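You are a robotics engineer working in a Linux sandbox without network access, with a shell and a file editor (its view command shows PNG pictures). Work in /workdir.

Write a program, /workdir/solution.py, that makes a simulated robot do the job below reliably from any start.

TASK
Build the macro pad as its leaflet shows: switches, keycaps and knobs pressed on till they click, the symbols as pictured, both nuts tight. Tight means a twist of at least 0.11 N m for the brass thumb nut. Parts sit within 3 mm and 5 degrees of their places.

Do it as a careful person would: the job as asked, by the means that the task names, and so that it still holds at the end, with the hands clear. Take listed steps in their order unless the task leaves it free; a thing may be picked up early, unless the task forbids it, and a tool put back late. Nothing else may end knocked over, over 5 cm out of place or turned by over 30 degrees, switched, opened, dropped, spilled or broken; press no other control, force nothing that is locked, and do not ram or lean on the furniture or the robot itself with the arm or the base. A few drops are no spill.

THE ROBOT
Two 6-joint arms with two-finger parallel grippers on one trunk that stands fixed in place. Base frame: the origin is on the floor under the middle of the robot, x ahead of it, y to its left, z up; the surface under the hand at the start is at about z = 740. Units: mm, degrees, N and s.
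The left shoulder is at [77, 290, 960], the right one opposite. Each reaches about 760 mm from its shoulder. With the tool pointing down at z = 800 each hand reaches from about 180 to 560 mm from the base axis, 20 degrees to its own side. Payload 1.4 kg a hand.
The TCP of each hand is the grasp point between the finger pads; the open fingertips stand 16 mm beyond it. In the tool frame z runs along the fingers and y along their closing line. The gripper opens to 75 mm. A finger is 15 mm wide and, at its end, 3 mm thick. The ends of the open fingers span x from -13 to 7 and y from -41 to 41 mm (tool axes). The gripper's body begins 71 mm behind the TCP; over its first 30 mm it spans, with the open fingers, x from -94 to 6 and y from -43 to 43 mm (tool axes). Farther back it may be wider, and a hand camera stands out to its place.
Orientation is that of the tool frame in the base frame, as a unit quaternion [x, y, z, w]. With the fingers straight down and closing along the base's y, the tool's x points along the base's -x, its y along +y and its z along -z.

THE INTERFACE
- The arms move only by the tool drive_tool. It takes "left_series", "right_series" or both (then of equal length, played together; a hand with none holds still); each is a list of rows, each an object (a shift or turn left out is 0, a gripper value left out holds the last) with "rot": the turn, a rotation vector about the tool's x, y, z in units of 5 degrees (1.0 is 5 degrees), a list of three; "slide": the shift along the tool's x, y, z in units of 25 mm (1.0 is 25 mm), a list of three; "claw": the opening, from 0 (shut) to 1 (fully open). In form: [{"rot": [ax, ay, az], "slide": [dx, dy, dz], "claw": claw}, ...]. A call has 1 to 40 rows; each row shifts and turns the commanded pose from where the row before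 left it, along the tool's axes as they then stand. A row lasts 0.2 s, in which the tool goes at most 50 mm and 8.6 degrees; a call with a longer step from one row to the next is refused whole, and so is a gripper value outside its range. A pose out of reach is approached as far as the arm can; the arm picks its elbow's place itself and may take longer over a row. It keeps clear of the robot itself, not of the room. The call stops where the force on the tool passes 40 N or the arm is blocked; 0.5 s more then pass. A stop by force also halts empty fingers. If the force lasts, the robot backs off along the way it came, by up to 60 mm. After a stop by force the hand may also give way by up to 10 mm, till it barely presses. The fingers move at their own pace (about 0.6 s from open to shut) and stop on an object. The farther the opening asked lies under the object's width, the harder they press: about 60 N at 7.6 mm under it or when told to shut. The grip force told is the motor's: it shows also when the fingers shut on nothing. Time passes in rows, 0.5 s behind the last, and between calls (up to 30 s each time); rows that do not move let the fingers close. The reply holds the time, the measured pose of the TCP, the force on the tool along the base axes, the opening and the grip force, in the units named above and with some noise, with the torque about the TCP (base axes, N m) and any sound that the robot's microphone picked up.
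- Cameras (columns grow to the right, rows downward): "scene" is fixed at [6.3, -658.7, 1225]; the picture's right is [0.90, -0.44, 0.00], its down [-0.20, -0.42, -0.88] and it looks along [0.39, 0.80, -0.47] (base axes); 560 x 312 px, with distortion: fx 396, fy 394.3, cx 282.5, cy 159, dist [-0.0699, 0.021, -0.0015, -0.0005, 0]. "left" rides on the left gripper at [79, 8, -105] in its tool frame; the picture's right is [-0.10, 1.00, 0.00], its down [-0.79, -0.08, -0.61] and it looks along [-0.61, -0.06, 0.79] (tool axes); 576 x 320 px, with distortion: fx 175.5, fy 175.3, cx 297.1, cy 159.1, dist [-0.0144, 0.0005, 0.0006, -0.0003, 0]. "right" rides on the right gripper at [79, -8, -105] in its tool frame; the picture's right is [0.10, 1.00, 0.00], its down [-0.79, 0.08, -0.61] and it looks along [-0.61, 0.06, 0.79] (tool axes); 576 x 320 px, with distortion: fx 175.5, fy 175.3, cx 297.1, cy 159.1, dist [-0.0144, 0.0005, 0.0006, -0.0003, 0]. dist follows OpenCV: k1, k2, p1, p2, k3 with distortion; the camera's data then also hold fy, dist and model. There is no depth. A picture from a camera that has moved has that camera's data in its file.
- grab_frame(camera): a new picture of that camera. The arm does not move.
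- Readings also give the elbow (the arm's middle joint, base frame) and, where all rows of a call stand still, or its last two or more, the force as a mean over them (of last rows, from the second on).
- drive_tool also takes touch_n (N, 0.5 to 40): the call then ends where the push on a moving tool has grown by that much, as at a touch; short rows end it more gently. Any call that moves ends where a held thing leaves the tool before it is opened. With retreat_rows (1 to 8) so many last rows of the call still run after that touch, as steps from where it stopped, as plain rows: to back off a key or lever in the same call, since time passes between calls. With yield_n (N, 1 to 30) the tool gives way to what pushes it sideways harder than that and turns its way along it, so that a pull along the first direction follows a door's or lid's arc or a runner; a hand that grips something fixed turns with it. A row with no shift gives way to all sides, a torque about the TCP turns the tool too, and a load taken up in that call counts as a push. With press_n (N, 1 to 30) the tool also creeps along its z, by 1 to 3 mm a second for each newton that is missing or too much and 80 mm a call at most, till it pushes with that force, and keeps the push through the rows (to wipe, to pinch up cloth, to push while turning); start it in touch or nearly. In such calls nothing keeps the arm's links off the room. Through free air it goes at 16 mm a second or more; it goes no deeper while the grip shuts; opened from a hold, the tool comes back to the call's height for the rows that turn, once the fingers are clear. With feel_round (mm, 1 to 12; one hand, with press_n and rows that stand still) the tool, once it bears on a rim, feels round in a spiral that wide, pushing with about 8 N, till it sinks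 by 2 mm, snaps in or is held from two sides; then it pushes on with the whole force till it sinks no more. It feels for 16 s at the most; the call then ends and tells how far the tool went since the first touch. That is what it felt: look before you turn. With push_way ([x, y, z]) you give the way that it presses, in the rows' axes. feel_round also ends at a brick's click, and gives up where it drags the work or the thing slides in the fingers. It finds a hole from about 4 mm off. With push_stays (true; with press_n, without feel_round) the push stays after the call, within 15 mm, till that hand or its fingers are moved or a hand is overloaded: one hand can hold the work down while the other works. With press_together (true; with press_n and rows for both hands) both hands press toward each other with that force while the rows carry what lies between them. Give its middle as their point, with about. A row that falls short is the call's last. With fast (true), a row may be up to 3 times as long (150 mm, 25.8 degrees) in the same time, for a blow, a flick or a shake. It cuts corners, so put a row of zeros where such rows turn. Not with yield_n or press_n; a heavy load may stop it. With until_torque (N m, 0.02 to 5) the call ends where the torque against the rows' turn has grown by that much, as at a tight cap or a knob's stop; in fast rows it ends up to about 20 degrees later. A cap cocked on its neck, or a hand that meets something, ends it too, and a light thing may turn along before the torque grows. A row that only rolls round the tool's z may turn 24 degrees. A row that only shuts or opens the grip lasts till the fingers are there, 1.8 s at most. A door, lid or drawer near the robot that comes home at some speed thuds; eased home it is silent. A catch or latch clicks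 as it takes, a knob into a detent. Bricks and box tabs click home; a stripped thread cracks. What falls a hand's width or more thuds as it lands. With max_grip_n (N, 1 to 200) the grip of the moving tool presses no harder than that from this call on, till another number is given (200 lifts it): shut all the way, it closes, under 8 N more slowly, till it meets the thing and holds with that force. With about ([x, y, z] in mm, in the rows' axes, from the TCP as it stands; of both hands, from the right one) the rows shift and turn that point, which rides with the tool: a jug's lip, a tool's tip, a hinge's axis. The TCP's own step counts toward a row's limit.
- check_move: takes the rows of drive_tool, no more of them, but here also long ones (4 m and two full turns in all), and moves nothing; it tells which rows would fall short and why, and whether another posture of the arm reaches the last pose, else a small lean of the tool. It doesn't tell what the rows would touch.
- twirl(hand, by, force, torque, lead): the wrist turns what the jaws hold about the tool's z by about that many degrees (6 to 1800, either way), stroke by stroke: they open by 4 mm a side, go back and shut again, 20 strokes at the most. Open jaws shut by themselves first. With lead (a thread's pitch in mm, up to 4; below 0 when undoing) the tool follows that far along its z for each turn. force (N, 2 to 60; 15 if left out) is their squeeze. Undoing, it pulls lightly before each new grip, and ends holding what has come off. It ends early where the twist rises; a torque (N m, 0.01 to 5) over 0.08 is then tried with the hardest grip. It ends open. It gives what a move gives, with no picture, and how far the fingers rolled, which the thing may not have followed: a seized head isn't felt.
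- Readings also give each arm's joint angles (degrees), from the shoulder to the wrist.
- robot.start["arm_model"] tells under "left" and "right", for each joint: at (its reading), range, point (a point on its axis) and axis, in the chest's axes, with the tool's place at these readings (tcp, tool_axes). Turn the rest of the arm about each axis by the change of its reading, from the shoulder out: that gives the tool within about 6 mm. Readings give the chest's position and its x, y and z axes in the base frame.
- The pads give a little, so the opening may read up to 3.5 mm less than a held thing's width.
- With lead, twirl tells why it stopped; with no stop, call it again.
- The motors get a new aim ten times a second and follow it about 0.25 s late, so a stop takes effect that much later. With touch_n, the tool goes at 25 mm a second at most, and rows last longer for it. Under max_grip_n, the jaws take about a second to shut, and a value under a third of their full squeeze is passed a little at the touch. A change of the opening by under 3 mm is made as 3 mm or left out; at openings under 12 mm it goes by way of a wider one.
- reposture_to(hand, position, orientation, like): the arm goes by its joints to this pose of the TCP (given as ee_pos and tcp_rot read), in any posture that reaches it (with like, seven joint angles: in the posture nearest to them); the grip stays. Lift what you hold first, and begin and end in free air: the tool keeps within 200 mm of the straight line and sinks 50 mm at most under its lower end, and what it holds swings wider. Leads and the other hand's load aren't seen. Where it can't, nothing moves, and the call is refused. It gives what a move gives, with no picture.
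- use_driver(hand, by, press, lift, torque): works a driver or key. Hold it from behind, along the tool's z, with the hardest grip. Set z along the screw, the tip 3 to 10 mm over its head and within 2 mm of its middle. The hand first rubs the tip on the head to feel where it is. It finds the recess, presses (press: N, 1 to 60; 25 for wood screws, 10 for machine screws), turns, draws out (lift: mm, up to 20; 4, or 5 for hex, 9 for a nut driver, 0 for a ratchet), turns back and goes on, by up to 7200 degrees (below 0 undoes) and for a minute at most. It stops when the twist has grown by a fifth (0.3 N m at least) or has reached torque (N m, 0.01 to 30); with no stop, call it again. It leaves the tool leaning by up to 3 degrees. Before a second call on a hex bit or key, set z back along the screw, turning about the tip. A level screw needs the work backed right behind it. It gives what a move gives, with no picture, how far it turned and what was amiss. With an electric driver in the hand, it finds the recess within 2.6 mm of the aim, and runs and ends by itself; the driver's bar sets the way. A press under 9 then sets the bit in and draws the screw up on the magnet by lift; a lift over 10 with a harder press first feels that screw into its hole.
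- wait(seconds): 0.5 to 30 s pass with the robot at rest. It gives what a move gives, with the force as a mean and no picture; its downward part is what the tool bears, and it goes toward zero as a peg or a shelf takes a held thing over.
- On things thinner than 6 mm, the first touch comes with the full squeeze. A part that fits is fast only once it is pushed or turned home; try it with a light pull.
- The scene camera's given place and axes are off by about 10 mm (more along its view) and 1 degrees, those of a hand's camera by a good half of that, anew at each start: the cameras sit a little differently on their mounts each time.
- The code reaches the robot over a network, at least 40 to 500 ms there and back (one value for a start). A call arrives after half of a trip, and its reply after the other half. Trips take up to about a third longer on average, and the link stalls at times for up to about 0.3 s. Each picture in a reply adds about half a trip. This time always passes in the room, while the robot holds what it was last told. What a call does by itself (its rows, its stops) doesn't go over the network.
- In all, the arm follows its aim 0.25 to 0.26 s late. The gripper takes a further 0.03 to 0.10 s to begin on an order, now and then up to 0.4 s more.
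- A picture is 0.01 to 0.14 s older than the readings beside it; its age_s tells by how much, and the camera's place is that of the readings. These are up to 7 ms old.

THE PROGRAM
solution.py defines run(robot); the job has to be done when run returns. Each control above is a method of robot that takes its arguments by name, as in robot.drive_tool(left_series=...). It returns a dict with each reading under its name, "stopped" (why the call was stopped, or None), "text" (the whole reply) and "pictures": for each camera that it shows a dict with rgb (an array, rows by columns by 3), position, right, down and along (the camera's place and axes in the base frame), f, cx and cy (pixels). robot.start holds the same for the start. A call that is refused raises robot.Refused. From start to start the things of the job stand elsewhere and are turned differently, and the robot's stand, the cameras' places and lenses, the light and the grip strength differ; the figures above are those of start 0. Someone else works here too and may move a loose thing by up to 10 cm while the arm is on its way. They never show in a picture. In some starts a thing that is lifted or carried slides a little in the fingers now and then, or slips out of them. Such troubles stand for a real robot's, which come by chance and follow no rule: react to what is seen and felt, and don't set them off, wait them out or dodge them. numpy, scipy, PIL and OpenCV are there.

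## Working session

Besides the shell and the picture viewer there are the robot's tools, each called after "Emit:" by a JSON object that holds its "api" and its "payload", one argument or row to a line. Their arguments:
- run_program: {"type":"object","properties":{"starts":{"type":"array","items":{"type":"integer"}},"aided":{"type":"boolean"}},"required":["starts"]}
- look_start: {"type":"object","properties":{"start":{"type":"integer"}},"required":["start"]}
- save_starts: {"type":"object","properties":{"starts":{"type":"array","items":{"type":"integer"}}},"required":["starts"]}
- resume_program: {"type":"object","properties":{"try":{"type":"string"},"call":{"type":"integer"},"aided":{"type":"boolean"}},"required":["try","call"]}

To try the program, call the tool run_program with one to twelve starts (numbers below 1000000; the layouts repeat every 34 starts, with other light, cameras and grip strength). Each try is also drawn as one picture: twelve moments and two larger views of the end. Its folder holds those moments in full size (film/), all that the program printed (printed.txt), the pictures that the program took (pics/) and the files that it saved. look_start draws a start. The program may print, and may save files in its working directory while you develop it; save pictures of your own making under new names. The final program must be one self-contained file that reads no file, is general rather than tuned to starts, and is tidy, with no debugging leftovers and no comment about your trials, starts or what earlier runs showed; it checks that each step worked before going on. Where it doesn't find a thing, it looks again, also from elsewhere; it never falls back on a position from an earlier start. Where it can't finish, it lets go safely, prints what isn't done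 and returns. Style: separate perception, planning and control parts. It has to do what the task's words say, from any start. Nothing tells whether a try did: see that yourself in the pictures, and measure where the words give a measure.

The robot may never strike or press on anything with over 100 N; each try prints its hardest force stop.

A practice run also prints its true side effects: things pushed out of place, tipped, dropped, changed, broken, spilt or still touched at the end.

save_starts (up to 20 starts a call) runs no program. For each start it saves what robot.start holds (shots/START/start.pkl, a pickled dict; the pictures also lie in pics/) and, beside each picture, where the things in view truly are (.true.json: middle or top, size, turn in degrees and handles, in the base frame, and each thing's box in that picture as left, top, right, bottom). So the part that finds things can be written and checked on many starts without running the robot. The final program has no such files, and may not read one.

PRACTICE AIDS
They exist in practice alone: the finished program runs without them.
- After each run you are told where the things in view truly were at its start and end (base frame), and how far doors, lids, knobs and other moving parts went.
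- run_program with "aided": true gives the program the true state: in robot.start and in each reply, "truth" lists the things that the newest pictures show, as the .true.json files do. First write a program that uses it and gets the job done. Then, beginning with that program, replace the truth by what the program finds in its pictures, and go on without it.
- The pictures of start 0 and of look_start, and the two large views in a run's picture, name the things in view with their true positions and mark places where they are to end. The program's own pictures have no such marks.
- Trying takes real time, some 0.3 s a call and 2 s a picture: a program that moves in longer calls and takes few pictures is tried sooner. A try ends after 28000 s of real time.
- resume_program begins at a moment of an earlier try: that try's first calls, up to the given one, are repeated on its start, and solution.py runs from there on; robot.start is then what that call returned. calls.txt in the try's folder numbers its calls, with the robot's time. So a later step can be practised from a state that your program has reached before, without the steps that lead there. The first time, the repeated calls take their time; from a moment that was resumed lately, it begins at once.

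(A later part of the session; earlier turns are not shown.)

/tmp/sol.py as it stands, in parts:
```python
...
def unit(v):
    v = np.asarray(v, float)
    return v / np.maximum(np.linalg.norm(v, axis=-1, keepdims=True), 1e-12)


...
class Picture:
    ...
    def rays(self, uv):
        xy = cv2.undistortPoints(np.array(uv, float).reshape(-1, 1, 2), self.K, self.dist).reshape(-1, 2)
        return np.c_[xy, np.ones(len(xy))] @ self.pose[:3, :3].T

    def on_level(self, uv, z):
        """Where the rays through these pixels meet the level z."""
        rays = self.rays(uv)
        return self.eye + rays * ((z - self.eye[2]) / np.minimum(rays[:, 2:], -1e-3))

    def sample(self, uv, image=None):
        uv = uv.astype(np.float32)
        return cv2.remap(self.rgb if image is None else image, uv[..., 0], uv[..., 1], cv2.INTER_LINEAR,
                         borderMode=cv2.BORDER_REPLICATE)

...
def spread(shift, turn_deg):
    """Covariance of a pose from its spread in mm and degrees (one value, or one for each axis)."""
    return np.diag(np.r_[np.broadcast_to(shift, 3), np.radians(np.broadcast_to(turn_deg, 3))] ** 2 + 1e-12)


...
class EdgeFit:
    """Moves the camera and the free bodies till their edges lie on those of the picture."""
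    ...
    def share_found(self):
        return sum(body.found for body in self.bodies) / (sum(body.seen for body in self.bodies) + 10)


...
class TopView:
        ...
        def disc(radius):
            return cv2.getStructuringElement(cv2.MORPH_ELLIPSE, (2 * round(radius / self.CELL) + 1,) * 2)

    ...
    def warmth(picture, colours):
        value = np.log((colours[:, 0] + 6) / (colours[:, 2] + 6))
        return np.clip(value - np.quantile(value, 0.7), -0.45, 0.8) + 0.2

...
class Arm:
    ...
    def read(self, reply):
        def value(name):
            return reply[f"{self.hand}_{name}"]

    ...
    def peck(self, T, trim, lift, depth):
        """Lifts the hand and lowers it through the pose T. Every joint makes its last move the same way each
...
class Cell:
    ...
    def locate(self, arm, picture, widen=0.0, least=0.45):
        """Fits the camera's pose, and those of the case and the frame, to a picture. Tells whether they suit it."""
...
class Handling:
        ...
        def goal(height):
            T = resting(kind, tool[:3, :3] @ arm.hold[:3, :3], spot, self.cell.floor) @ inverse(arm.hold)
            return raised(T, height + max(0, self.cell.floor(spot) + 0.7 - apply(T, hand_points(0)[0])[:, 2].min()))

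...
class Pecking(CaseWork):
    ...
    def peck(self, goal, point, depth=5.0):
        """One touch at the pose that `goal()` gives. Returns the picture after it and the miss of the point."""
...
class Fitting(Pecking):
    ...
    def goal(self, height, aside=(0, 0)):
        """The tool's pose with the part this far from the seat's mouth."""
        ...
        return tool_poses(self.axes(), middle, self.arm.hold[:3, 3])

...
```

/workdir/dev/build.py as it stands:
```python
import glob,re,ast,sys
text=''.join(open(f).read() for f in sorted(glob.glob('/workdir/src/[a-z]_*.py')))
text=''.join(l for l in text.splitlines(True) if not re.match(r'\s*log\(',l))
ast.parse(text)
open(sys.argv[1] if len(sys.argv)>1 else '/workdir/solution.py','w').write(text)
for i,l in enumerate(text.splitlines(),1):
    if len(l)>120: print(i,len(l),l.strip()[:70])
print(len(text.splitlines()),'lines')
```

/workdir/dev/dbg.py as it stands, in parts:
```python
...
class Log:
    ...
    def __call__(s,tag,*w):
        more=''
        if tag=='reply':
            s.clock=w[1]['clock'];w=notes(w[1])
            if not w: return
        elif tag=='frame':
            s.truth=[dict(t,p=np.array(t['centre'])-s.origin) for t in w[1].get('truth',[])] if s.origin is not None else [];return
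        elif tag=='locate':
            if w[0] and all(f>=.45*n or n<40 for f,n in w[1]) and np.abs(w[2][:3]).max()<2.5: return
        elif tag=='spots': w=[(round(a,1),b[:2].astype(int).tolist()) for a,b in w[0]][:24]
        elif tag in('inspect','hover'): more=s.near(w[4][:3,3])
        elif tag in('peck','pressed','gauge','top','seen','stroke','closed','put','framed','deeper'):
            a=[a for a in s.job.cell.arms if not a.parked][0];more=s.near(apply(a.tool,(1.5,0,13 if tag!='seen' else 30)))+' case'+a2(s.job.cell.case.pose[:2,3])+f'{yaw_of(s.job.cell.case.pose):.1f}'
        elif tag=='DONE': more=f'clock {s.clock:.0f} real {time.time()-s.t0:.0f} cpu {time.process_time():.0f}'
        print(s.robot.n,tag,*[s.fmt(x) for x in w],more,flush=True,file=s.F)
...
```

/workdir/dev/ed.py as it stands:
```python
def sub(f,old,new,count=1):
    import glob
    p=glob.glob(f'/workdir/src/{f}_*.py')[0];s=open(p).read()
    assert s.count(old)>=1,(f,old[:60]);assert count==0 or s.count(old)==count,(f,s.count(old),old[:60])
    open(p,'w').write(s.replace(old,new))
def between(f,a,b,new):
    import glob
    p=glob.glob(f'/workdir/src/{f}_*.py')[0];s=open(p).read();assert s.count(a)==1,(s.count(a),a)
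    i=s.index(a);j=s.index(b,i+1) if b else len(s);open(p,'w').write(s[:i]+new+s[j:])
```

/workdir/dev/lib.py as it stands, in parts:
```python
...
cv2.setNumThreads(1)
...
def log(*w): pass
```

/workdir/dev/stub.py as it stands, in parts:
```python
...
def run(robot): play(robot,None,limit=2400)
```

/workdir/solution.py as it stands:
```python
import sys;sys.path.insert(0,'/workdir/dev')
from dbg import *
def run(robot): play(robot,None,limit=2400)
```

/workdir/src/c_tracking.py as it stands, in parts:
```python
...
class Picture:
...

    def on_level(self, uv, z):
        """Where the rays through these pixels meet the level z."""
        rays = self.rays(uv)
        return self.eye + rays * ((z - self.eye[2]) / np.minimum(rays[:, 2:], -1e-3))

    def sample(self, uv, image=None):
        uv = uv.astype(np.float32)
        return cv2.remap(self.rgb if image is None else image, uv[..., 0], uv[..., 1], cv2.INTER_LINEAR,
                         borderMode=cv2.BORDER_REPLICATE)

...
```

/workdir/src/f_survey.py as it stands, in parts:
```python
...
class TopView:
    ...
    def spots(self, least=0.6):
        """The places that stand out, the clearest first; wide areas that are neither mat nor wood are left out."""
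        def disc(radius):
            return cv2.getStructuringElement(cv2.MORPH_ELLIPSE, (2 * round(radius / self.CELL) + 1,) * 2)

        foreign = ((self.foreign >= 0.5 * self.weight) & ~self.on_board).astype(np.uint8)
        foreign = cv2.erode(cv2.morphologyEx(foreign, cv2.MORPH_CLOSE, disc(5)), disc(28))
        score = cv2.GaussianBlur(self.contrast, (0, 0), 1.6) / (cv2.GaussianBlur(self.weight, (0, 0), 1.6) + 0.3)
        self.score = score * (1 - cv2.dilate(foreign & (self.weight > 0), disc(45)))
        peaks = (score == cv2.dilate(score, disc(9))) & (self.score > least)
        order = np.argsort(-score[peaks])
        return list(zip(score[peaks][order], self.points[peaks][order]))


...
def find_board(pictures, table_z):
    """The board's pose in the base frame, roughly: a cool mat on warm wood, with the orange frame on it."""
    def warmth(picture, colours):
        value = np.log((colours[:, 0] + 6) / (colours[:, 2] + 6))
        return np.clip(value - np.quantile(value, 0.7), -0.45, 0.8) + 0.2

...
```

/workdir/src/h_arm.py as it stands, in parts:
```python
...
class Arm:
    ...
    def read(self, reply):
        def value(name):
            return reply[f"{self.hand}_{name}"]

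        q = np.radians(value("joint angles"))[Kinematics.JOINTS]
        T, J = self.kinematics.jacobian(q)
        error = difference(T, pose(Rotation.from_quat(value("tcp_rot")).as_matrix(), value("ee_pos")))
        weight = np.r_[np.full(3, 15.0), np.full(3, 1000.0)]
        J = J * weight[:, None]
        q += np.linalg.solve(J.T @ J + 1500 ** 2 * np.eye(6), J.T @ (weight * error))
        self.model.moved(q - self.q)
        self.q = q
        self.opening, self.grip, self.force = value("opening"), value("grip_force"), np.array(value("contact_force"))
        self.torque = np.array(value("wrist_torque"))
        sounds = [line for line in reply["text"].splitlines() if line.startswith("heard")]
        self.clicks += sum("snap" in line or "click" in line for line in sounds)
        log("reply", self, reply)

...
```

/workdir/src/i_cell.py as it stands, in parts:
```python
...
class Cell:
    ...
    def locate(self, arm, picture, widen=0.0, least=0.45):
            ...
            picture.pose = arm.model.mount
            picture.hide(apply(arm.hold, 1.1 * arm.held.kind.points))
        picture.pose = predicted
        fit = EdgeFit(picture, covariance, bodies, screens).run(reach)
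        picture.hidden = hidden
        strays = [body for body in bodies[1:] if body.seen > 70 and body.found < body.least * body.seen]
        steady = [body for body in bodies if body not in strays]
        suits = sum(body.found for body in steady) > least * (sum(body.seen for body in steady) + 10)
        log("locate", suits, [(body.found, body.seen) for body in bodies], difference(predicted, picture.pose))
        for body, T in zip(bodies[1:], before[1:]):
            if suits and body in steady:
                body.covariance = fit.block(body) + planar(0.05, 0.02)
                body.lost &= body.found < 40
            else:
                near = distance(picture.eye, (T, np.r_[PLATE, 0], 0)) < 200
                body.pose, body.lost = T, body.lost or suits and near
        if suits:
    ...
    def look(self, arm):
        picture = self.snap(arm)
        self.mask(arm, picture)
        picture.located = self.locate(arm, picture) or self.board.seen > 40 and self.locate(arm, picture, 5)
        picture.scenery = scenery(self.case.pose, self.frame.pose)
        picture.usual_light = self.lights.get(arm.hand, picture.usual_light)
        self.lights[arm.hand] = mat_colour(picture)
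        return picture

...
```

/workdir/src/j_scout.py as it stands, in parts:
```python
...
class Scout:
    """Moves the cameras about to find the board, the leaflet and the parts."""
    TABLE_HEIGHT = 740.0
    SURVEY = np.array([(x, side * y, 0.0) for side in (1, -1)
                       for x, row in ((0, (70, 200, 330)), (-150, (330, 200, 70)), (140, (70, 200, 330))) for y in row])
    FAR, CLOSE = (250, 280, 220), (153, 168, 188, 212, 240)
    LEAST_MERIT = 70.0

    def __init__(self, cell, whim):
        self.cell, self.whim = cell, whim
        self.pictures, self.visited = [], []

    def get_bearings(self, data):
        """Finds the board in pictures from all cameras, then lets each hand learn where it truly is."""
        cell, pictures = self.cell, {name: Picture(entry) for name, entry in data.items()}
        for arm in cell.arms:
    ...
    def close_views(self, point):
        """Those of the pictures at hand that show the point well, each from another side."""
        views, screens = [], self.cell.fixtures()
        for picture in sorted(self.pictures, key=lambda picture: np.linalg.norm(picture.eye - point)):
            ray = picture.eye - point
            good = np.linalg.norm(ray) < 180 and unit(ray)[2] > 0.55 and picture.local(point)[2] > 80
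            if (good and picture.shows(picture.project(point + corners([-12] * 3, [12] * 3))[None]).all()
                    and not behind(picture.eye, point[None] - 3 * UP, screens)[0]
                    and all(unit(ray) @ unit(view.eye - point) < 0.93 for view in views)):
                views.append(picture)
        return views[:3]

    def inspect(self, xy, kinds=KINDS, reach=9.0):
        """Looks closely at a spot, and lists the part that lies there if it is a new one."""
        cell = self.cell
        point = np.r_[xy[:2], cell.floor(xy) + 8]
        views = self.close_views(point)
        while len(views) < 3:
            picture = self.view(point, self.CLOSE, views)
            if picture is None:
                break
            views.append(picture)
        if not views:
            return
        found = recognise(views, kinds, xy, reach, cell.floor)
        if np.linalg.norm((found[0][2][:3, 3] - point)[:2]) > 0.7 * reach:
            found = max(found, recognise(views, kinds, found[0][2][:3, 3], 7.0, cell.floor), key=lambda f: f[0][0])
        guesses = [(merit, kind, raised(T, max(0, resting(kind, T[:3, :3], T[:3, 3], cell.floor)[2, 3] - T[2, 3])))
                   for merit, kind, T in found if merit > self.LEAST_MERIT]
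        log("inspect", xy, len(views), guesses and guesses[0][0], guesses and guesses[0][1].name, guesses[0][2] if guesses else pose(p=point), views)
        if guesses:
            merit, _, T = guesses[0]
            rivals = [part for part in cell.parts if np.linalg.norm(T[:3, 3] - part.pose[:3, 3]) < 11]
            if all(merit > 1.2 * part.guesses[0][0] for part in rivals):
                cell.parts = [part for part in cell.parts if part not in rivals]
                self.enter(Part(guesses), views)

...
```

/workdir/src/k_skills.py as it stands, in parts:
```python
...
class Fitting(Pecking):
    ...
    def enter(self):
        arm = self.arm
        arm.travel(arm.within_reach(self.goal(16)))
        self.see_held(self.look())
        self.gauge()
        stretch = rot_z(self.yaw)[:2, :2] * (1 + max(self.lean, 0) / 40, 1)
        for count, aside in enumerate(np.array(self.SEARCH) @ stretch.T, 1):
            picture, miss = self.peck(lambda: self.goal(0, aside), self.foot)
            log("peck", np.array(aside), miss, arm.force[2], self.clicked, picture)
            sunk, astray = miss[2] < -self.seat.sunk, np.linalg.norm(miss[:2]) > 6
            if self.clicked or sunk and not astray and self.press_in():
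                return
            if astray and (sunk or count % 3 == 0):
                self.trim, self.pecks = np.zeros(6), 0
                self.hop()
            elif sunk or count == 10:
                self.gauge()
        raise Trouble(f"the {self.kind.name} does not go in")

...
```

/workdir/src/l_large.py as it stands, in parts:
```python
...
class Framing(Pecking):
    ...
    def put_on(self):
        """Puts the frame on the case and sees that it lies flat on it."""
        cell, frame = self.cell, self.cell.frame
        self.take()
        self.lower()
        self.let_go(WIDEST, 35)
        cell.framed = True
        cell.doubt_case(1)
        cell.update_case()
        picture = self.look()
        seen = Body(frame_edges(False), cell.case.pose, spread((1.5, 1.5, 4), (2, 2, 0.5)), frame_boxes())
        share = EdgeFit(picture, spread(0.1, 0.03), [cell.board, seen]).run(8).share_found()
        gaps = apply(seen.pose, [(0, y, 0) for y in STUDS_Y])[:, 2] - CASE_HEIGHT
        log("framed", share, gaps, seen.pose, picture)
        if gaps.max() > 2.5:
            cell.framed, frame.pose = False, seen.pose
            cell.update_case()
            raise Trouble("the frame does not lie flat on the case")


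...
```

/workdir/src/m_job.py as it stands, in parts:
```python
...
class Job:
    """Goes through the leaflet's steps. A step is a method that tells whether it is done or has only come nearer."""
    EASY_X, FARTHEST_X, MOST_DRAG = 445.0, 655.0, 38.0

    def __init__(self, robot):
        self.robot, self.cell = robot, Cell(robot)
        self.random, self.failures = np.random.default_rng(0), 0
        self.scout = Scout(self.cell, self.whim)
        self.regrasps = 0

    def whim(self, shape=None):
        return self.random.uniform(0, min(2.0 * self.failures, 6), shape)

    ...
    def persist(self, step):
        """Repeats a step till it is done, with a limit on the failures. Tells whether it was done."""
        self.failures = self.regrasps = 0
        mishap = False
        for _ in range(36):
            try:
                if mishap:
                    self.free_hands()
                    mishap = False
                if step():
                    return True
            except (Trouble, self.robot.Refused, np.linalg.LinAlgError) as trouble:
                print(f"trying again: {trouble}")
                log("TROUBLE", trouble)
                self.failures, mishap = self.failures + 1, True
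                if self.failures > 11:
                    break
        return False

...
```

```bash
cd /workdir/dev; cat > e8.py <<'E'
from ed import *
between('c','    def on_level(self, uv, z):','    def sample(self','')
sub('f','    def warmth(picture, colours):','    def warmth(_, colours):')
sub('k','''            picture, miss = self.peck(lambda: self.goal(0, aside), self.foot)
            log("peck", np.array(aside), miss, arm.force[2], self.clicked, picture)''','''            _, miss = self.peck(lambda: self.goal(0, aside), self.foot)
            log("peck", np.array(aside), miss, arm.force[2], self.clicked, _)''')
sub('l','''        share = EdgeFit(picture, spread(0.1, 0.03), [cell.board, seen]).run(8).share_found()
''','''        EdgeFit(picture, spread(0.1, 0.03), [cell.board, seen]).run(8)
''')
sub('l','log("framed", share, gaps','log("framed", gaps')
sub('h','''        self.opening, self.grip, self.force = value("opening"), value("grip_force"), np.array(value("contact_force"))
        self.torque = np.array(value("wrist_torque"))
''','''        self.opening, self.grip = value("opening"), value("grip_force")
        log("read", self, np.array(value("contact_force")), np.array(value("wrist_torque")))
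''')
sub('i','''        picture.located = self.locate(arm, picture) or self.board.seen > 40 and self.locate(arm, picture, 5)
''','''        if not self.locate(arm, picture) and self.board.seen > 40:
            self.locate(arm, picture, 5)
''')
sub('i','log("locate", suits, [','log("locate", picture, suits, [')
sub('f','''        self.score = score * (1 - cv2.dilate(foreign & (self.weight > 0), disc(45)))
        peaks = (score == cv2.dilate(score, disc(9))) & (self.score > least)
''','''        excluded = cv2.dilate(foreign & (self.weight > 0), disc(45)) > 0
        peaks = (score == cv2.dilate(score, disc(9))) & (score > least) & ~excluded
''')
E
python e8.py; python - <<'E'
p='/workdir/dev/dbg.py';s=open(p).read()
s=s.replace("""        elif tag=='locate':
""","""        elif tag=='read': w[0].force,w[0].torque=w[1:];return
        elif tag=='locate':
            w[0].located=w[1];w=w[1:]
""")
open(p,'w').write(s)
E
grep -n "rays(" ../src/*.py; sleep 120; cat /tmp/rc2.out
```

```text
../src/c_tracking.py:43:    def rays(self, uv):
../src/g_planning.py:153:    return np.stack(np.broadcast_arrays(1.5 + 2.5 * np.clip(np.divide(lean, 20), -1.4, 1), 0.0, 13.0), -1)
```

```bash
cd /workdir/dev; python - <<'E'
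from ed import *
between('c','    def rays(self, uv):','    def sample(self','')
E
python build.py /tmp/sol.py; python lint.py /tmp/sol.py; for i in $(seq 50); do [ -s /tmp/rc2.out ] && break; sleep 10; done; cat /tmp/rc2.out
```

```text
2985 lines
undefined set()
130 15 14
01 45 13 [96, 98, 101] white keycap [165 -23 -6] y-19 t0 > knob y0 t180 d6.2 m190 | white keycap y-18 t0 d2.2 m367
```

```bash
cd /workdir/dev; python - <<'E'
from ed import *
sub('j','''        if not views:
            return
        found = recognise''','''        if not views:
            return
        for picture in views:
            picture.shade = 1.0 if unit(picture.eye - point)[2] > self.STEEP else 0.5
        found = recognise''')
sub('j','unit(ray)[2] > 0.55 and','unit(ray)[2] > self.STEEP and')
sub('j','''    LEAST_MERIT = 70.0
''','''    STEEP = 0.55                          # a flatter line of sight shows mostly a part's unlit sides
    LEAST_MERIT = 70.0
''')
sub('m','''def run(robot):
    Job(robot).run()''','''def run(robot):
    cv2.setNumThreads(1)
    Job(robot).run()''')
E
python build.py; python lint.py ../solution.py; cp -r ../src /tmp/src048; cp ../solution.py /tmp/sol048.py; grep -n "log\b\|print" ../solution.py
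```

```text
2989 lines
undefined set()
736:    red, green, blue = np.moveaxis(np.log((colours + 6) / (reference + 6)), -1, 0)
867:        cost = np.einsum("ik,ikl,il", odd, firm, odd) / self.NOISE ** 2 - np.log(weight).sum()
1146:        red, green, blue = np.moveaxis(np.log(picture.sample(np.clip(uv, -9, 999)) + 12), -1, 0)
1211:        value = np.log((colours[:, 0] + 6) / (colours[:, 2] + 6))
1261:            warmth = cv2.GaussianBlur(np.log((picture.rgb[..., 0] + 6) / (picture.rgb[..., 2] + 6)), (0, 0), 1)
2967:                print(f"trying again: {trouble}")
2978:        print("not done: " + ", ".join(name for name, _ in steps) if steps else "the macro pad is built")
```

```bash
cd /workdir/dev; python - <<'E'
from ed import *
sub('m','except (Trouble, self.robot.Refused, np.linalg.LinAlgError) as trouble:','except (Trouble, self.robot.Refused, *self.FAILED_FITS) as trouble:')
sub('m','''    EASY_X, FARTHEST_X, MOST_DRAG = 445.0, 655.0, 38.0
''','''    EASY_X, FARTHEST_X, MOST_DRAG = 445.0, 655.0, 38.0
    FAILED_FITS = (np.linalg.LinAlgError, cv2.error, ValueError, IndexError)
''')
E
python build.py; python lint.py ../solution.py; cp ../solution.py /tmp/sol048.py
```

```text
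2990 lines
undefined set()
```

Emit:
{"api": "run_program", "payload": {
  "starts": [216,217,218,219,220,221,222,223,224,225,226,227]
}}

```text
start 216: the program ran to its end; ended at 2031 s after 1122 calls; force stops 0; side effects: none; picture: runs/048_start216/film.png
truly, at the start (base frame, mm): wooden top frame middle [315.0, 30.0, 765.0], turned -90.0 degrees; key switch middle [381.0, 105.0, 760.0], turned -178.0 degrees; key switch middle [345.0, 360.0, 748.0], turned -25.0 degrees; key switch middle [266.0, 244.0, 760.0], turned -174.0 degrees; key switch middle [536.0, 157.0, 747.0], turned 142.0 degrees; key switch middle [558.0, 97.0, 748.0], turned -72.0 degrees; brass thumb nut middle [262.0, 314.0, 759.0], turned -62.0 degrees; brass thumb nut middle [383.0, 368.0, 747.0], turned 146.0 degrees; white keycap middle [330.0, -134.0, 758.0], turned 105.0 degrees; green keycap middle [280.0, -131.0, 758.0], turned 149.0 degrees; red keycap middle [390.0, -257.0, 758.0], turned -139.0 degrees; blue keycap middle [265.0, -229.0, 758.0], turned 165.0 degrees; yellow keycap middle [264.0, -185.0, 758.0], turned 66.0 degrees; encoder knob middle [228.0, 104.0, 748.0], turned 124.0 degrees; encoder knob middle [329.0, -226.0, 760.0], turned 59.0 degrees; macro pad board middle [375.0, 30.0, 751.0], turned -90.0 degrees
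truly, at the end (base frame, mm): wooden top frame middle [432.0, 30.0, 775.0], turned -90.0 degrees; brass thumb nut middle [433.0, -88.0, 785.0], turned -82.0 degrees; brass thumb nut middle [432.0, 148.0, 785.0], turned 85.0 degrees; white keycap middle [432.0, 112.0, 785.0], turned -89.0 degrees; green keycap middle [433.0, 93.0, 785.0], turned -89.0 degrees; red keycap middle [433.0, 74.0, 785.0], turned -89.0 degrees; blue keycap middle [433.0, 55.0, 785.0], turned -90.0 degrees; yellow keycap middle [433.0, 36.0, 785.0], turned -89.0 degrees; encoder knob middle [433.0, -44.0, 787.0], turned 64.0 degrees; encoder knob middle [433.0, -4.0, 787.0], turned 90.0 degrees
the macro pad is built

start 217: the program ran to its end; ended at 2130 s after 1197 calls; force stops 0; side effects: none; picture: runs/048_start217/film.png
truly, at the start (base frame, mm): wooden top frame middle [365.0, 30.0, 765.0], turned -90.0 degrees; key switch middle [388.0, 362.0, 748.0], turned 78.0 degrees; key switch middle [599.0, 205.0, 748.0], turned 121.0 degrees; key switch middle [376.0, 382.0, 748.0], turned 86.0 degrees; key switch middle [548.0, 357.0, 748.0], turned -125.0 degrees; key switch middle [483.0, 290.0, 760.0], turned -153.0 degrees; brass thumb nut middle [579.0, 79.0, 747.0], turned 54.0 degrees; brass thumb nut middle [423.0, 347.0, 747.0], turned 25.0 degrees; white keycap middle [590.0, 7.0, 746.0], turned -19.0 degrees; green keycap middle [298.0, 2.0, 754.0], turned -64.0 degrees; red keycap middle [264.0, -232.0, 746.0], turned -111.0 degrees; blue keycap middle [485.0, -243.0, 758.0], turned -167.0 degrees; yellow keycap middle [576.0, -254.0, 746.0], turned -156.0 degrees; encoder knob middle [475.0, -168.0, 760.0], turned -151.0 degrees; encoder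 knob middle [352.0, -268.0, 760.0], turned 8.0 degrees; macro pad board middle [425.0, 30.0, 751.0], turned -90.0 degrees
truly, at the end (base frame, mm): wooden top frame middle [451.0, 33.0, 775.0], turned -90.0 degrees; key switch middle [451.0, 39.0, 774.0], turned 89.0 degrees; brass thumb nut middle [451.0, -85.0, 785.0], turned 4.0 degrees; brass thumb nut middle [452.0, 151.0, 785.0], turned -41.0 degrees; white keycap middle [452.0, 116.0, 785.0], turned -89.0 degrees; green keycap middle [452.0, 96.0, 785.0], turned -91.0 degrees; red keycap middle [452.0, 77.0, 785.0], turned -93.0 degrees; blue keycap middle [452.0, 58.0, 785.0], turned -90.0 degrees; yellow keycap middle [451.0, 39.0, 785.0], turned -90.0 degrees; encoder knob middle [451.0, -41.0, 787.0], turned -122.0 degrees; encoder knob middle [451.0, -1.0, 787.0], turned 52.0 degrees
trying again: the green keycap is not where it was
the macro pad is built

start 218: the program ran to its end; ended at 2426 s after 1189 calls; force stops 0; side effects: none; picture: runs/048_start218/film.png
truly, at the start (base frame, mm): wooden top frame middle [365.0, -70.0, 765.0], turned -90.0 degrees; key switch middle [379.0, 220.0, 760.0], turned 135.0 degrees; key switch middle [402.0, 132.0, 760.0], turned -1.0 degrees; key switch middle [560.0, 81.0, 748.0], turned 82.0 degrees; key switch middle [562.0, -82.0, 748.0], turned 160.0 degrees; key switch middle [532.0, 179.0, 760.0], turned 139.0 degrees; brass thumb nut middle [269.0, 144.0, 747.0], turned -156.0 degrees; brass thumb nut middle [587.0, 37.0, 747.0], turned 84.0 degrees; white keycap middle [261.0, 68.0, 746.0], turned -147.0 degrees; green keycap middle [266.0, -212.0, 746.0], turned 170.0 degrees; red keycap middle [380.0, -307.0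, 758.0], turned -73.0 degrees; blue keycap middle [562.0, -314.0, 746.0], turned 97.0 degrees; yellow keycap middle [610.0, -329.0, 746.0], turned 79.0 degrees; encoder knob middle [566.0, -32.0, 751.0], turned -48.0 degrees; encoder knob middle [275.0, -300.0, 748.0], turned -58.0 degrees; macro pad board middle [425.0, -70.0, 751.0], turned -90.0 degrees
truly, at the end (base frame, mm): wooden top frame middle [450.0, -68.0, 775.0], turned -94.0 degrees; key switch middle [454.0, -24.0, 774.0], turned 86.0 degrees; key switch middle [456.0, -5.0, 774.0], turned -4.0 degrees; key switch middle [453.0, -43.0, 774.0], turned -4.0 degrees; key switch middle [451.0, -62.0, 774.0], turned -94.0 degrees; key switch middle [457.0, 14.0, 774.0], turned -4.0 degrees; brass thumb nut middle [460.0, 50.0, 785.0], turned 141.0 degrees; brass thumb nut middle [442.0, -185.0, 785.0], turned 63.0 degrees; white keycap middle [457.0, 14.0, 785.0], turned -95.0 degrees; green keycap middle [456.0, -5.0, 785.0], turned -94.0 degrees; red keycap middle [454.0, -24.0, 785.0], turned -95.0 degrees; blue keycap middle [453.0, -43.0, 785.0], turned -95.0 degrees; yellow keycap middle [451.0, -62.0, 785.0], turned -95.0 degrees; encoder knob middle [445.0, -141.0, 787.0], turned -31.0 degrees; encoder knob middle [448.0, -101.0, 787.0], turned -17.0 degrees
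trying again: the switch is not where it was
the macro pad is built

start 219: the program ran to its end; ended at 2341 s after 1257 calls; force stops 0; side effects: none; picture: runs/048_start219/film.png
truly, at the start (base frame, mm): wooden top frame middle [315.0, 80.0, 765.0], turned -90.0 degrees; key switch middle [320.0, 399.0, 748.0], turned 142.0 degrees; key switch middle [404.0, 344.0, 760.0], turned 123.0 degrees; key switch middle [530.0, 238.0, 748.0], turned -75.0 degrees; key switch middle [491.0, 66.0, 760.0], turned 129.0 degrees; key switch middle [367.0, 113.0, 760.0], turned 142.0 degrees; brass thumb nut middle [349.0, 439.0, 747.0], turned -158.0 degrees; brass thumb nut middle [356.0, 397.0, 747.0], turned -143.0 degrees; white keycap middle [546.0, 113.0, 746.0], turned 25.0 degrees; green keycap middle [535.0, -32.0, 746.0], turned 80.0 degrees; red keycap middle [270.0, -171.0, 758.0], turned -40.0 degrees; blue keycap middle [624.0, -170.0, 746.0], turned -89.0 degrees; yellow keycap middle [492.0, -132.0, 758.0], turned -117.0 degrees; encoder knob middle [236.0, -94.0, 748.0], turned -166.0 degrees; encoder knob middle [389.0, -162.0, 760.0], turned -45.0 degrees; macro pad board middle [375.0, 80.0, 751.0], turned -90.0 degrees
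truly, at the end (base frame, mm): wooden top frame middle [434.0, 80.0, 775.0], turned -89.0 degrees; key switch middle [434.0, 86.0, 774.0], turned -91.0 degrees; key switch middle [433.0, 105.0, 774.0], turned 91.0 degrees; brass thumb nut middle [435.0, -38.0, 785.0], turned 126.0 degrees; brass thumb nut middle [432.0, 198.0, 785.0], turned 169.0 degrees; white keycap middle [433.0, 162.0, 785.0], turned -90.0 degrees; green keycap middle [433.0, 143.0, 785.0], turned -89.0 degrees; red keycap middle [433.0, 124.0, 785.0], turned -89.0 degrees; blue keycap middle [433.0, 105.0, 785.0], turned -89.0 degrees; yellow keycap middle [434.0, 86.0, 785.0], turned -89.0 degrees; encoder knob middle [435.0, 6.0, 787.0], turned -120.0 degrees; encoder knob middle [434.0, 46.0, 787.0], turned 166.0 degrees; macro pad board middle [375.0, 80.0, 751.0], turned -90.0 degrees
trying again: the blue keycap does not go in
the macro pad is built

start 220: the program ran to its end; ended at 3024 s after 1510 calls; force stops 0; side effects: none; picture: runs/048_start220/film.png
truly, at the start (base frame, mm): wooden top frame middle [365.0, -70.0, 765.0], turned -90.0 degrees; key switch middle [314.0, 204.0, 760.0], turned -49.0 degrees; key switch middle [596.0, 118.0, 748.0], turned 157.0 degrees; key switch middle [505.0, 304.0, 748.0], turned -49.0 degrees; key switch middle [323.0, 155.0, 760.0], turned 11.0 degrees; key switch middle [286.0, -100.0, 747.0], turned 85.0 degrees; brass thumb nut middle [516.0, 87.0, 759.0], turned -80.0 degrees; brass thumb nut middle [417.0, 207.0, 759.0], turned -173.0 degrees; white keycap middle [583.0, -211.0, 746.0], turned -84.0 degrees; green keycap middle [390.0, -226.0, 758.0], turned 0.0 degrees; red keycap middle [572.0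, -272.0, 746.0], turned 107.0 degrees; blue keycap middle [598.0, -335.0, 746.0], turned 12.0 degrees; yellow keycap middle [522.0, -430.0, 746.0], turned -157.0 degrees; encoder knob middle [502.0, -270.0, 760.0], turned 37.0 degrees; encoder knob middle [442.0, -389.0, 748.0], turned 107.0 degrees
truly, at the end (base frame, mm): wooden top frame middle [452.0, -69.0, 775.0], turned -91.0 degrees; key switch middle [454.0, 12.0, 774.0], turned -92.0 degrees; key switch middle [453.0, -45.0, 774.0], turned 88.0 degrees; key switch middle [453.0, -25.0, 774.0], turned -92.0 degrees; key switch middle [454.0, -7.0, 774.0], turned -1.0 degrees; key switch middle [452.0, -64.0, 774.0], turned 178.0 degrees; brass thumb nut middle [449.0, -188.0, 785.0], turned 170.0 degrees; brass thumb nut middle [455.0, 48.0, 785.0], turned 156.0 degrees; white keycap middle [454.0, 12.0, 785.0], turned -91.0 degrees; green keycap middle [454.0, -7.0, 785.0], turned -91.0 degrees; red keycap middle [453.0, -26.0, 785.0], turned -91.0 degrees; blue keycap middle [453.0, -45.0, 785.0], turned -92.0 degrees; yellow keycap middle [452.0, -64.0, 785.0], turned -92.0 degrees; encoder knob middle [451.0, -104.0, 787.0], turned 65.0 degrees; encoder knob middle [450.0, -144.0, 787.0], turned 150.0 degrees
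trying again: the switch does not go in
trying again: the nut does not go in
the macro pad is built

start 221: the program ran to its end; ended at 2570 s after 1347 calls; force stops 0; side effects: none; picture: runs/048_start221/film.png
truly, at the start (base frame, mm): wooden top frame middle [315.0, -20.0, 765.0], turned -90.0 degrees; key switch middle [321.0, 143.0, 760.0], turned -28.0 degrees; key switch middle [215.0, -26.0, 747.0], turned -136.0 degrees; key switch middle [261.0, 160.0, 760.0], turned 163.0 degrees; key switch middle [223.0, 87.0, 748.0], turned -51.0 degrees; key switch middle [294.0, 313.0, 747.0], turned -35.0 degrees; brass thumb nut middle [507.0, 267.0, 747.0], turned -6.0 degrees; brass thumb nut middle [381.0, 291.0, 747.0], turned -120.0 degrees; white keycap middle [492.0, -193.0, 758.0], turned -105.0 degrees; green keycap middle [556.0, 0.0, 746.0], turned 64.0 degrees; red keycap middle [212.0, -268.0, 746.0], turned 146.0 degrees; blue keycap middle [492.0, -347.0, 746.0], turned 3.0 degrees; yellow keycap middle [441.0, -278.0, 758.0], turned 85.0 degrees; encoder knob middle [531.0, -105.0, 748.0], turned -177.0 degrees; encoder knob middle [490.0, -264.0, 760.0], turned 142.0 degrees; macro pad board middle [375.0, -20.0, 751.0], turned -90.0 degrees
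truly, at the end (base frame, mm): wooden top frame middle [433.0, -20.0, 775.0], turned -90.0 degrees; key switch middle [433.0, 43.0, 774.0], turned -90.0 degrees; key switch middle [434.0, -14.0, 774.0], turned 0.0 degrees; key switch middle [433.0, 62.0, 774.0], turned 0.0 degrees; key switch middle [434.0, 5.0, 774.0], turned -90.0 degrees; key switch middle [433.0, 24.0, 774.0], turned 90.0 degrees; brass thumb nut middle [434.0, -138.0, 785.0], turned -113.0 degrees; brass thumb nut middle [433.0, 98.0, 785.0], turned 6.0 degrees; white keycap middle [433.0, 62.0, 785.0], turned -91.0 degrees; green keycap middle [433.0, 43.0, 785.0], turned -90.0 degrees; red keycap middle [433.0, 24.0, 785.0], turned -90.0 degrees; blue keycap middle [434.0, 5.0, 785.0], turned -90.0 degrees; yellow keycap middle [434.0, -14.0, 785.0], turned -90.0 degrees; encoder knob middle [434.0, -54.0, 787.0], turned -161.0 degrees; encoder knob middle [434.0, -94.0, 787.0], turned 172.0 degrees
the macro pad is built

start 222: the program ran to its end; ended at 2644 s after 1319 calls; force stops 0; side effects: none; picture: runs/048_start222/film.png
truly, at the start (base frame, mm): wooden top frame middle [465.0, -20.0, 765.0], turned -90.0 degrees; key switch middle [460.0, 303.0, 748.0], turned 58.0 degrees; key switch middle [527.0, 158.0, 760.0], turned -26.0 degrees; key switch middle [438.0, 236.0, 760.0], turned -95.0 degrees; key switch middle [380.0, 224.0, 748.0], turned 81.0 degrees; key switch middle [384.0, 81.0, 748.0], turned -32.0 degrees; brass thumb nut middle [514.0, 329.0, 747.0], turned -37.0 degrees; brass thumb nut middle [416.0, 148.0, 759.0], turned 155.0 degrees; white keycap middle [680.0, -55.0, 746.0], turned 49.0 degrees; green keycap middle [421.0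, -212.0, 758.0], turned 61.0 degrees; red keycap middle [701.0, -307.0, 746.0], turned -43.0 degrees; blue keycap middle [609.0, -301.0, 758.0], turned 112.0 degrees; yellow keycap middle [537.0, -349.0, 746.0], turned -178.0 degrees; encoder knob middle [380.0, -85.0, 748.0], turned -65.0 degrees; encoder knob middle [384.0, -333.0, 748.0], turned 83.0 degrees; macro pad board middle [525.0, -20.0, 751.0], turned -90.0 degrees
truly, at the end (base frame, mm): wooden top frame middle [546.0, -21.0, 775.0], turned -90.0 degrees; brass thumb nut middle [546.0, 97.0, 785.0], turned -21.0 degrees; brass thumb nut middle [546.0, -139.0, 785.0], turned 49.0 degrees; white keycap middle [546.0, 61.0, 785.0], turned -90.0 degrees; green keycap middle [546.0, 42.0, 785.0], turned -90.0 degrees; red keycap middle [546.0, 23.0, 785.0], turned -89.0 degrees; blue keycap middle [546.0, 4.0, 785.0], turned -88.0 degrees; yellow keycap middle [546.0, -15.0, 785.0], turned -89.0 degrees; encoder knob middle [546.0, -55.0, 787.0], turned 9.0 degrees; encoder knob middle [546.0, -95.0, 787.0], turned 142.0 degrees
trying again: the nut does not lie well in the fingers
the macro pad is built

start 223: the program ran to its end; ended at 2140 s after 1228 calls; force stops 0; side effects: none; picture: runs/048_start223/film.png
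truly, at the start (base frame, mm): wooden top frame middle [415.0, -70.0, 765.0], turned -90.0 degrees; key switch middle [371.0, 164.0, 760.0], turned -12.0 degrees; key switch middle [638.0, 144.0, 748.0], turned -14.0 degrees; key switch middle [437.0, 142.0, 760.0], turned -121.0 degrees; key switch middle [335.0, -60.0, 748.0], turned -25.0 degrees; key switch middle [318.0, 55.0, 748.0], turned 31.0 degrees; brass thumb nut middle [509.0, 89.0, 759.0], turned -13.0 degrees; brass thumb nut middle [499.0, 252.0, 747.0], turned 90.0 degrees; white keycap middle [619.0, -6.0, 746.0], turned 33.0 degrees; green keycap middle [357.0, -262.0, 758.0], turned -101.0 degrees; red keycap middle [441.0, -365.0, 758.0], turned 139.0 degrees; blue keycap middle [385.0, -431.0, 746.0], turned 32.0 degrees; yellow keycap middle [630.0, -411.0, 746.0], turned 173.0 degrees; encoder knob middle [474.0, -115.0, 760.0], turned -135.0 degrees; encoder knob middle [607.0, -325.0, 748.0], turned -92.0 degrees; macro pad board middle [475.0, -70.0, 751.0], turned -90.0 degrees
truly, at the end (base frame, mm): wooden top frame middle [495.0, -68.0, 775.0], turned -90.0 degrees; brass thumb nut middle [495.0, -186.0, 785.0], turned -101.0 degrees; brass thumb nut middle [495.0, 50.0, 785.0], turned -98.0 degrees; white keycap middle [495.0, 14.0, 785.0], turned -91.0 degrees; green keycap middle [495.0, -5.0, 785.0], turned -91.0 degrees; red keycap middle [495.0, -24.0, 785.0], turned -90.0 degrees; blue keycap middle [495.0, -43.0, 785.0], turned -91.0 degrees; yellow keycap middle [495.0, -62.0, 785.0], turned -90.0 degrees; encoder knob middle [495.0, -102.0, 787.0], turned -120.0 degrees; encoder knob middle [495.0, -142.0, 787.0], turned -152.0 degrees
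trying again: something has slipped out of the fingers
trying again: the nut is not where it was
the macro pad is built

start 224: the program ran to its end; ended at 2423 s after 1166 calls; force stops 0; side effects: none; picture: runs/048_start224/film.png
truly, at the start (base frame, mm): wooden top frame middle [315.0, 30.0, 765.0], turned -90.0 degrees; key switch middle [273.0, 253.0, 760.0], turned -69.0 degrees; key switch middle [222.0, 68.0, 747.0], turned -57.0 degrees; key switch middle [528.0, 281.0, 748.0], turned -46.0 degrees; key switch middle [232.0, 224.0, 748.0], turned -88.0 degrees; key switch middle [525.0, 221.0, 748.0], turned 105.0 degrees; brass thumb nut middle [484.0, 7.0, 759.0], turned -14.0 degrees; brass thumb nut middle [436.0, 369.0, 747.0], turned 179.0 degrees; white keycap middle [540.0, 101.0, 746.0], turned 142.0 degrees; green keycap middle [519.0, 105.0, 749.0], turned 62.0 degrees; red keycap middle [528.0, -241.0, 746.0], turned -39.0 degrees; blue keycap middle [417.0, -243.0, 758.0], turned -73.0 degrees; yellow keycap middle [513.0, -325.0, 746.0], turned 163.0 degrees; encoder knob middle [368.0, -159.0, 760.0], turned 28.0 degrees; encoder knob middle [450.0, -298.0, 748.0], turned 26.0 degrees; macro pad board middle [375.0, 30.0, 751.0], turned -90.0 degrees
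truly, at the end (base frame, mm): wooden top frame middle [433.0, 31.0, 775.0], turned -91.0 degrees; key switch middle [434.0, 76.0, 774.0], turned -90.0 degrees; key switch middle [434.0, 38.0, 774.0], turned 90.0 degrees; key switch middle [434.0, 95.0, 774.0], turned -90.0 degrees; key switch middle [434.0, 57.0, 774.0], turned 180.0 degrees; key switch middle [435.0, 114.0, 774.0], turned 89.0 degrees; brass thumb nut middle [328.0, 6.0, 760.0], turned 46.0 degrees; brass thumb nut middle [435.0, 150.0, 785.0], turned 83.0 degrees; white keycap middle [540.0, 101.0, 746.0], turned 142.0 degrees; green keycap middle [519.0, 105.0, 749.0], turned 62.0 degrees; red keycap middle [528.0, -241.0, 746.0], turned -39.0 degrees; blue keycap middle [418.0, -242.0, 758.0], turned -73.0 degrees; yellow keycap middle [513.0, -325.0, 746.0], turned 163.0 degrees; encoder knob middle [369.0, -158.0, 760.0], turned 28.0 degrees; encoder knob middle [450.0, -298.0, 748.0], turned 26.0 degrees
trying again: the nut does not lie well in the fingers
trying again: the fingers do not get round the nut
trying again: the fingers do not get round the nut
trying again: the fingers do not get round the nut
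trying again: the fingers do not get round the nut
trying again: the fingers do not get round the nut
trying again: the fingers do not get round the nut
trying again: the fingers do not get round the nut
trying again: the fingers do not get round the nut
trying again: the fingers do not get round the nut
trying again: the fingers do not get round the nut
trying again: the fingers do not get round the nut
trying again: the fingers do not get round the nut
not done: nut 2, the red keycap, the green keycap, the white keycap, the yellow keycap, the blue keycap, knob 1, knob 2

start 225: the program ran to its end; ended at 2438 s after 1433 calls; force stops 0; side effects: none; picture: runs/048_start225/film.png
truly, at the start (base frame, mm): wooden top frame middle [415.0, 80.0, 765.0], turned -90.0 degrees; key switch middle [622.0, 280.0, 748.0], turned -167.0 degrees; key switch middle [475.0, 219.0, 760.0], turned 177.0 degrees; key switch middle [448.0, 351.0, 760.0], turned 38.0 degrees; key switch middle [487.0, 441.0, 748.0], turned 38.0 degrees; key switch middle [443.0, 251.0, 760.0], turned -47.0 degrees; brass thumb nut middle [621.0, 143.0, 747.0], turned 110.0 degrees; brass thumb nut middle [539.0, 425.0, 747.0], turned 112.0 degrees; white keycap middle [619.0, 19.0, 746.0], turned 173.0 degrees; green keycap middle [651.0, 83.0, 746.0], turned 125.0 degrees; red keycap middle [569.0, -255.0, 746.0], turned 178.0 degrees; blue keycap middle [305.0, -196.0, 746.0], turned -165.0 degrees; yellow keycap middle [514.0, -219.0, 758.0], turned -113.0 degrees; encoder knob middle [315.0, 154.0, 748.0], turned -79.0 degrees; encoder knob middle [429.0, -141.0, 760.0], turned -77.0 degrees
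truly, at the end (base frame, mm): wooden top frame middle [494.0, 82.0, 775.0], turned -91.0 degrees; key switch middle [495.0, 164.0, 774.0], turned 179.0 degrees; key switch middle [495.0, 126.0, 774.0], turned -1.0 degrees; key switch middle [494.0, 107.0, 774.0], turned -1.0 degrees; key switch middle [495.0, 145.0, 774.0], turned -91.0 degrees; brass thumb nut middle [492.0, -36.0, 785.0], turned 47.0 degrees; brass thumb nut middle [496.0, 200.0, 785.0], turned 63.0 degrees; white keycap middle [495.0, 164.0, 785.0], turned -91.0 degrees; green keycap middle [495.0, 145.0, 785.0], turned -91.0 degrees; red keycap middle [495.0, 126.0, 785.0], turned -91.0 degrees; blue keycap middle [494.0, 107.0, 785.0], turned -90.0 degrees; yellow keycap middle [494.0, 88.0, 785.0], turned -89.0 degrees; encoder knob middle [493.0, 48.0, 787.0], turned -64.0 degrees; encoder knob middle [493.0, 8.0, 787.0], turned 12.0 degrees
trying again: something has slipped out of the fingers
the macro pad is built

start 226: the program ran to its end; ended at 2064 s after 1123 calls; force stops 0; side effects: none; picture: runs/048_start226/film.png
truly, at the start (base frame, mm): wooden top frame middle [365.0, 30.0, 765.0], turned -90.0 degrees; key switch middle [588.0, 254.0, 748.0], turned -147.0 degrees; key switch middle [306.0, 208.0, 760.0], turned 151.0 degrees; key switch middle [437.0, 236.0, 764.0], turned 134.0 degrees; key switch middle [397.0, 230.0, 760.0], turned -113.0 degrees; key switch middle [446.0, 378.0, 748.0], turned -138.0 degrees; brass thumb nut middle [267.0, 238.0, 747.0], turned 161.0 degrees; brass thumb nut middle [341.0, 316.0, 759.0], turned -147.0 degrees; white keycap middle [612.0, -206.0, 746.0], turned -179.0 degrees; green keycap middle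 [592.0, 38.0, 746.0], turned 49.0 degrees; red keycap middle [267.0, -276.0, 746.0], turned 30.0 degrees; blue keycap middle [660.0, -238.0, 746.0], turned -36.0 degrees; yellow keycap middle [305.0, -324.0, 746.0], turned 60.0 degrees; encoder knob middle [293.0, 66.0, 748.0], turned 105.0 degrees; encoder knob middle [294.0, -224.0, 748.0], turned 104.0 degrees; macro pad board middle [425.0, 30.0, 751.0], turned -90.0 degrees
truly, at the end (base frame, mm): wooden top frame middle [460.0, 32.0, 775.0], turned -90.0 degrees; brass thumb nut middle [461.0, 150.0, 785.0], turned 114.0 degrees; brass thumb nut middle [460.0, -86.0, 785.0], turned 171.0 degrees; white keycap middle [461.0, 114.0, 785.0], turned -90.0 degrees; green keycap middle [461.0, 95.0, 785.0], turned -90.0 degrees; red keycap middle [461.0, 76.0, 785.0], turned -90.0 degrees; blue keycap middle [461.0, 57.0, 785.0], turned -90.0 degrees; yellow keycap middle [461.0, 38.0, 785.0], turned -91.0 degrees; encoder knob middle [460.0, -2.0, 787.0], turned 44.0 degrees; encoder knob middle [460.0, -42.0, 787.0], turned 43.0 degrees
the macro pad is built

start 227: the program ran to its end; ended at 2194 s after 1256 calls; force stops 0; side effects: none; picture: runs/048_start227/film.png
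truly, at the start (base frame, mm): wooden top frame middle [365.0, 30.0, 765.0], turned -90.0 degrees; key switch middle [542.0, 352.0, 748.0], turned -63.0 degrees; key switch middle [564.0, -51.0, 748.0], turned -97.0 degrees; key switch middle [387.0, 188.0, 760.0], turned 110.0 degrees; key switch middle [284.0, 266.0, 748.0], turned 148.0 degrees; key switch middle [485.0, 216.0, 760.0], turned -26.0 degrees; brass thumb nut middle [312.0, 161.0, 759.0], turned -71.0 degrees; brass thumb nut middle [421.0, 198.0, 759.0], turned 169.0 degrees; white keycap middle [268.0, -63.0, 746.0], turned 45.0 degrees; green keycap middle [390.0, -155.0, 758.0], turned -153.0 degrees; red keycap middle [399.0, -205.0, 758.0], turned 142.0 degrees; blue keycap middle [577.0, -245.0, 746.0], turned 166.0 degrees; yellow keycap middle [531.0, -195.0, 758.0], turned -94.0 degrees; encoder knob middle [540.0, -107.0, 760.0], turned 136.0 degrees; encoder knob middle [472.0, -291.0, 748.0], turned -108.0 degrees; macro pad board middle [425.0, 30.0, 751.0], turned -90.0 degrees
truly, at the end (base frame, mm): wooden top frame middle [468.0, 30.0, 775.0], turned -90.0 degrees; key switch middle [469.0, 112.0, 774.0], turned 89.0 degrees; brass thumb nut middle [467.0, -88.0, 785.0], turned 62.0 degrees; brass thumb nut middle [470.0, 148.0, 785.0], turned 141.0 degrees; white keycap middle [469.0, 112.0, 785.0], turned -90.0 degrees; green keycap middle [469.0, 93.0, 785.0], turned -90.0 degrees; red keycap middle [469.0, 74.0, 785.0], turned -89.0 degrees; blue keycap middle [469.0, 55.0, 785.0], turned -90.0 degrees; yellow keycap middle [468.0, 36.0, 785.0], turned -90.0 degrees; encoder knob middle [468.0, -44.0, 787.0], turned 121.0 degrees; encoder knob middle [468.0, -4.0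, 787.0], turned -33.0 degrees
the macro pad is built
```

```bash
cd /workdir/runs/048_start224; ls; ls pics | wc -l; ls pics | tail -40 | tr '\n' ' '; tail -120 calls.txt | cut -c1-220; diff /workdir/solution.py /tmp/sol048.py && echo same
```

```text
calls.txt
film
film.png
pics
printed.txt
solution.py
618
910_right.json 910_right.png 912_right.json 912_right.png 914_right.json 914_right.png 916_right.json 916_right.png 921_right.json 921_right.png 931_right.json 931_right.png 940_right.json 940_right.png 943_right.json 943_right.png 945_right.json 945_right.png 948_right.json 948_right.png 951_right.json 951_right.png 955_right.json 955_right.png 965_right.json 965_right.png 974_right.json 974_right.png 977_right.json 977_right.png 979_right.json 979_right.png 981_right.json 981_right.png 983_right.json 983_right.png 988_right.json 988_right.png 991_right.json 991_right.png 1047 2226.5 s drive_tool
1048 2227.6 s drive_tool
1049 2228.6 s drive_tool
1050 2229.7 s drive_tool
1051 2230.8 s drive_tool
1052 2231.8 s drive_tool
1053 2232.9 s drive_tool
1054 2233.9 s drive_tool
1055 2234.3 s grab_frame
1056 2236.6 s drive_tool
1057 2239.9 s drive_tool
1058 2240.2 s grab_frame
1059 2247.2 s drive_tool
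1060 2247.6 s grab_frame
1061 2253.9 s drive_tool
1062 2254.3 s grab_frame
1063 2265.4 s drive_tool
1064 2265.8 s grab_frame
1065 2267.6 s drive_tool
1066 2269.0 s drive_tool
1067 2270.1 s drive_tool
1068 2271.2 s drive_tool
1069 2272.2 s drive_tool
1070 2272.6 s grab_frame
1071 2274.5 s drive_tool
1072 2275.6 s drive_tool
1073 2276.6 s drive_tool
1074 2277.7 s drive_tool
1075 2278.7 s drive_tool
1076 2279.8 s drive_tool
1077 2280.8 s drive_tool
1078 2281.9 s drive_tool
1079 2283.0 s drive_tool
1080 2283.3 s grab_frame
1081 2284.6 s drive_tool
1082 2285.7 s drive_tool
1083 2286.8 s drive_tool
1084 2287.8 s drive_tool
1085 2288.9 s drive_tool
1086 2289.9 s drive_tool
1087 2291.0 s drive_tool
1088 2292.1 s drive_tool
1089 2292.5 s grab_frame
1090 2294.6 s drive_tool
1091 2299.5 s drive_tool
1092 2299.9 s grab_frame
1093 2305.2 s drive_tool
1094 2305.5 s grab_frame
1095 2313.3 s drive_tool
1096 2313.6 s grab_frame
1097 2320.9 s drive_tool
1098 2321.3 s grab_frame
1099 2323.1 s drive_tool
1100 2324.5 s drive_tool
1101 2325.6 s drive_tool
1102 2326.7 s drive_tool
1103 2327.7 s drive_tool
1104 2328.9 s drive_tool
1105 2329.2 s grab_frame
1106 2330.5 s drive_tool
1107 2331.7 s drive_tool
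1108 2332.9 s drive_tool
1109 2334.0 s drive_tool
1110 2335.0 s drive_tool
1111 2335.4 s grab_frame
1112 2337.1 s drive_tool
1113 2338.2 s drive_tool
1114 2339.2 s drive_tool
1115 2340.3 s drive_tool
1116 2341.3 s drive_tool
1117 2342.4 s drive_tool
1118 2343.4 s drive_tool
1119 2344.5 s drive_tool
1120 2345.7 s drive_tool
1121 2346.0 s grab_frame
1122 2347.3 s drive_tool
1123 2348.4 s drive_tool
1124 2349.4 s drive_tool
1125 2350.5 s drive_tool
1126 2351.6 s drive_tool
1127 2352.6 s drive_tool
1128 2353.7 s drive_tool
1129 2354.8 s drive_tool
1130 2355.1 s grab_frame
1131 2357.3 s drive_tool
1132 2360.6 s drive_tool
1133 2361.0 s grab_frame
1134 2367.2 s drive_tool
1135 2367.6 s grab_frame
1136 2371.7 s drive_tool
1137 2372.1 s grab_frame
1138 2385.8 s drive_tool
1139 2388.3 s drive_tool
1140 2388.6 s grab_frame
1141 2390.4 s drive_tool
1142 2392.0 s drive_tool
1143 2393.1 s drive_tool
1144 2394.1 s drive_tool
1145 2394.5 s grab_frame
1146 2396.4 s drive_tool
1147 2397.4 s drive_tool
1148 2398.5 s drive_tool
1149 2399.5 s drive_tool
1150 2400.6 s drive_tool
1151 2401.7 s drive_tool
1152 2402.7 s drive_tool
1153 2403.8 s drive_tool
1154 2404.8 s drive_tool
1155 2405.2 s grab_frame
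1156 2406.5 s drive_tool
1157 2407.6 s drive_tool
1158 2408.7 s drive_tool
1159 2409.7 s drive_tool
1160 2410.8 s drive_tool
1161 2411.8 s drive_tool
1162 2412.9 s drive_tool
1163 2413.9 s drive_tool
1164 2414.3 s grab_frame
1165 2416.4 s drive_tool
1166 2422.3 s drive_tool
same
```

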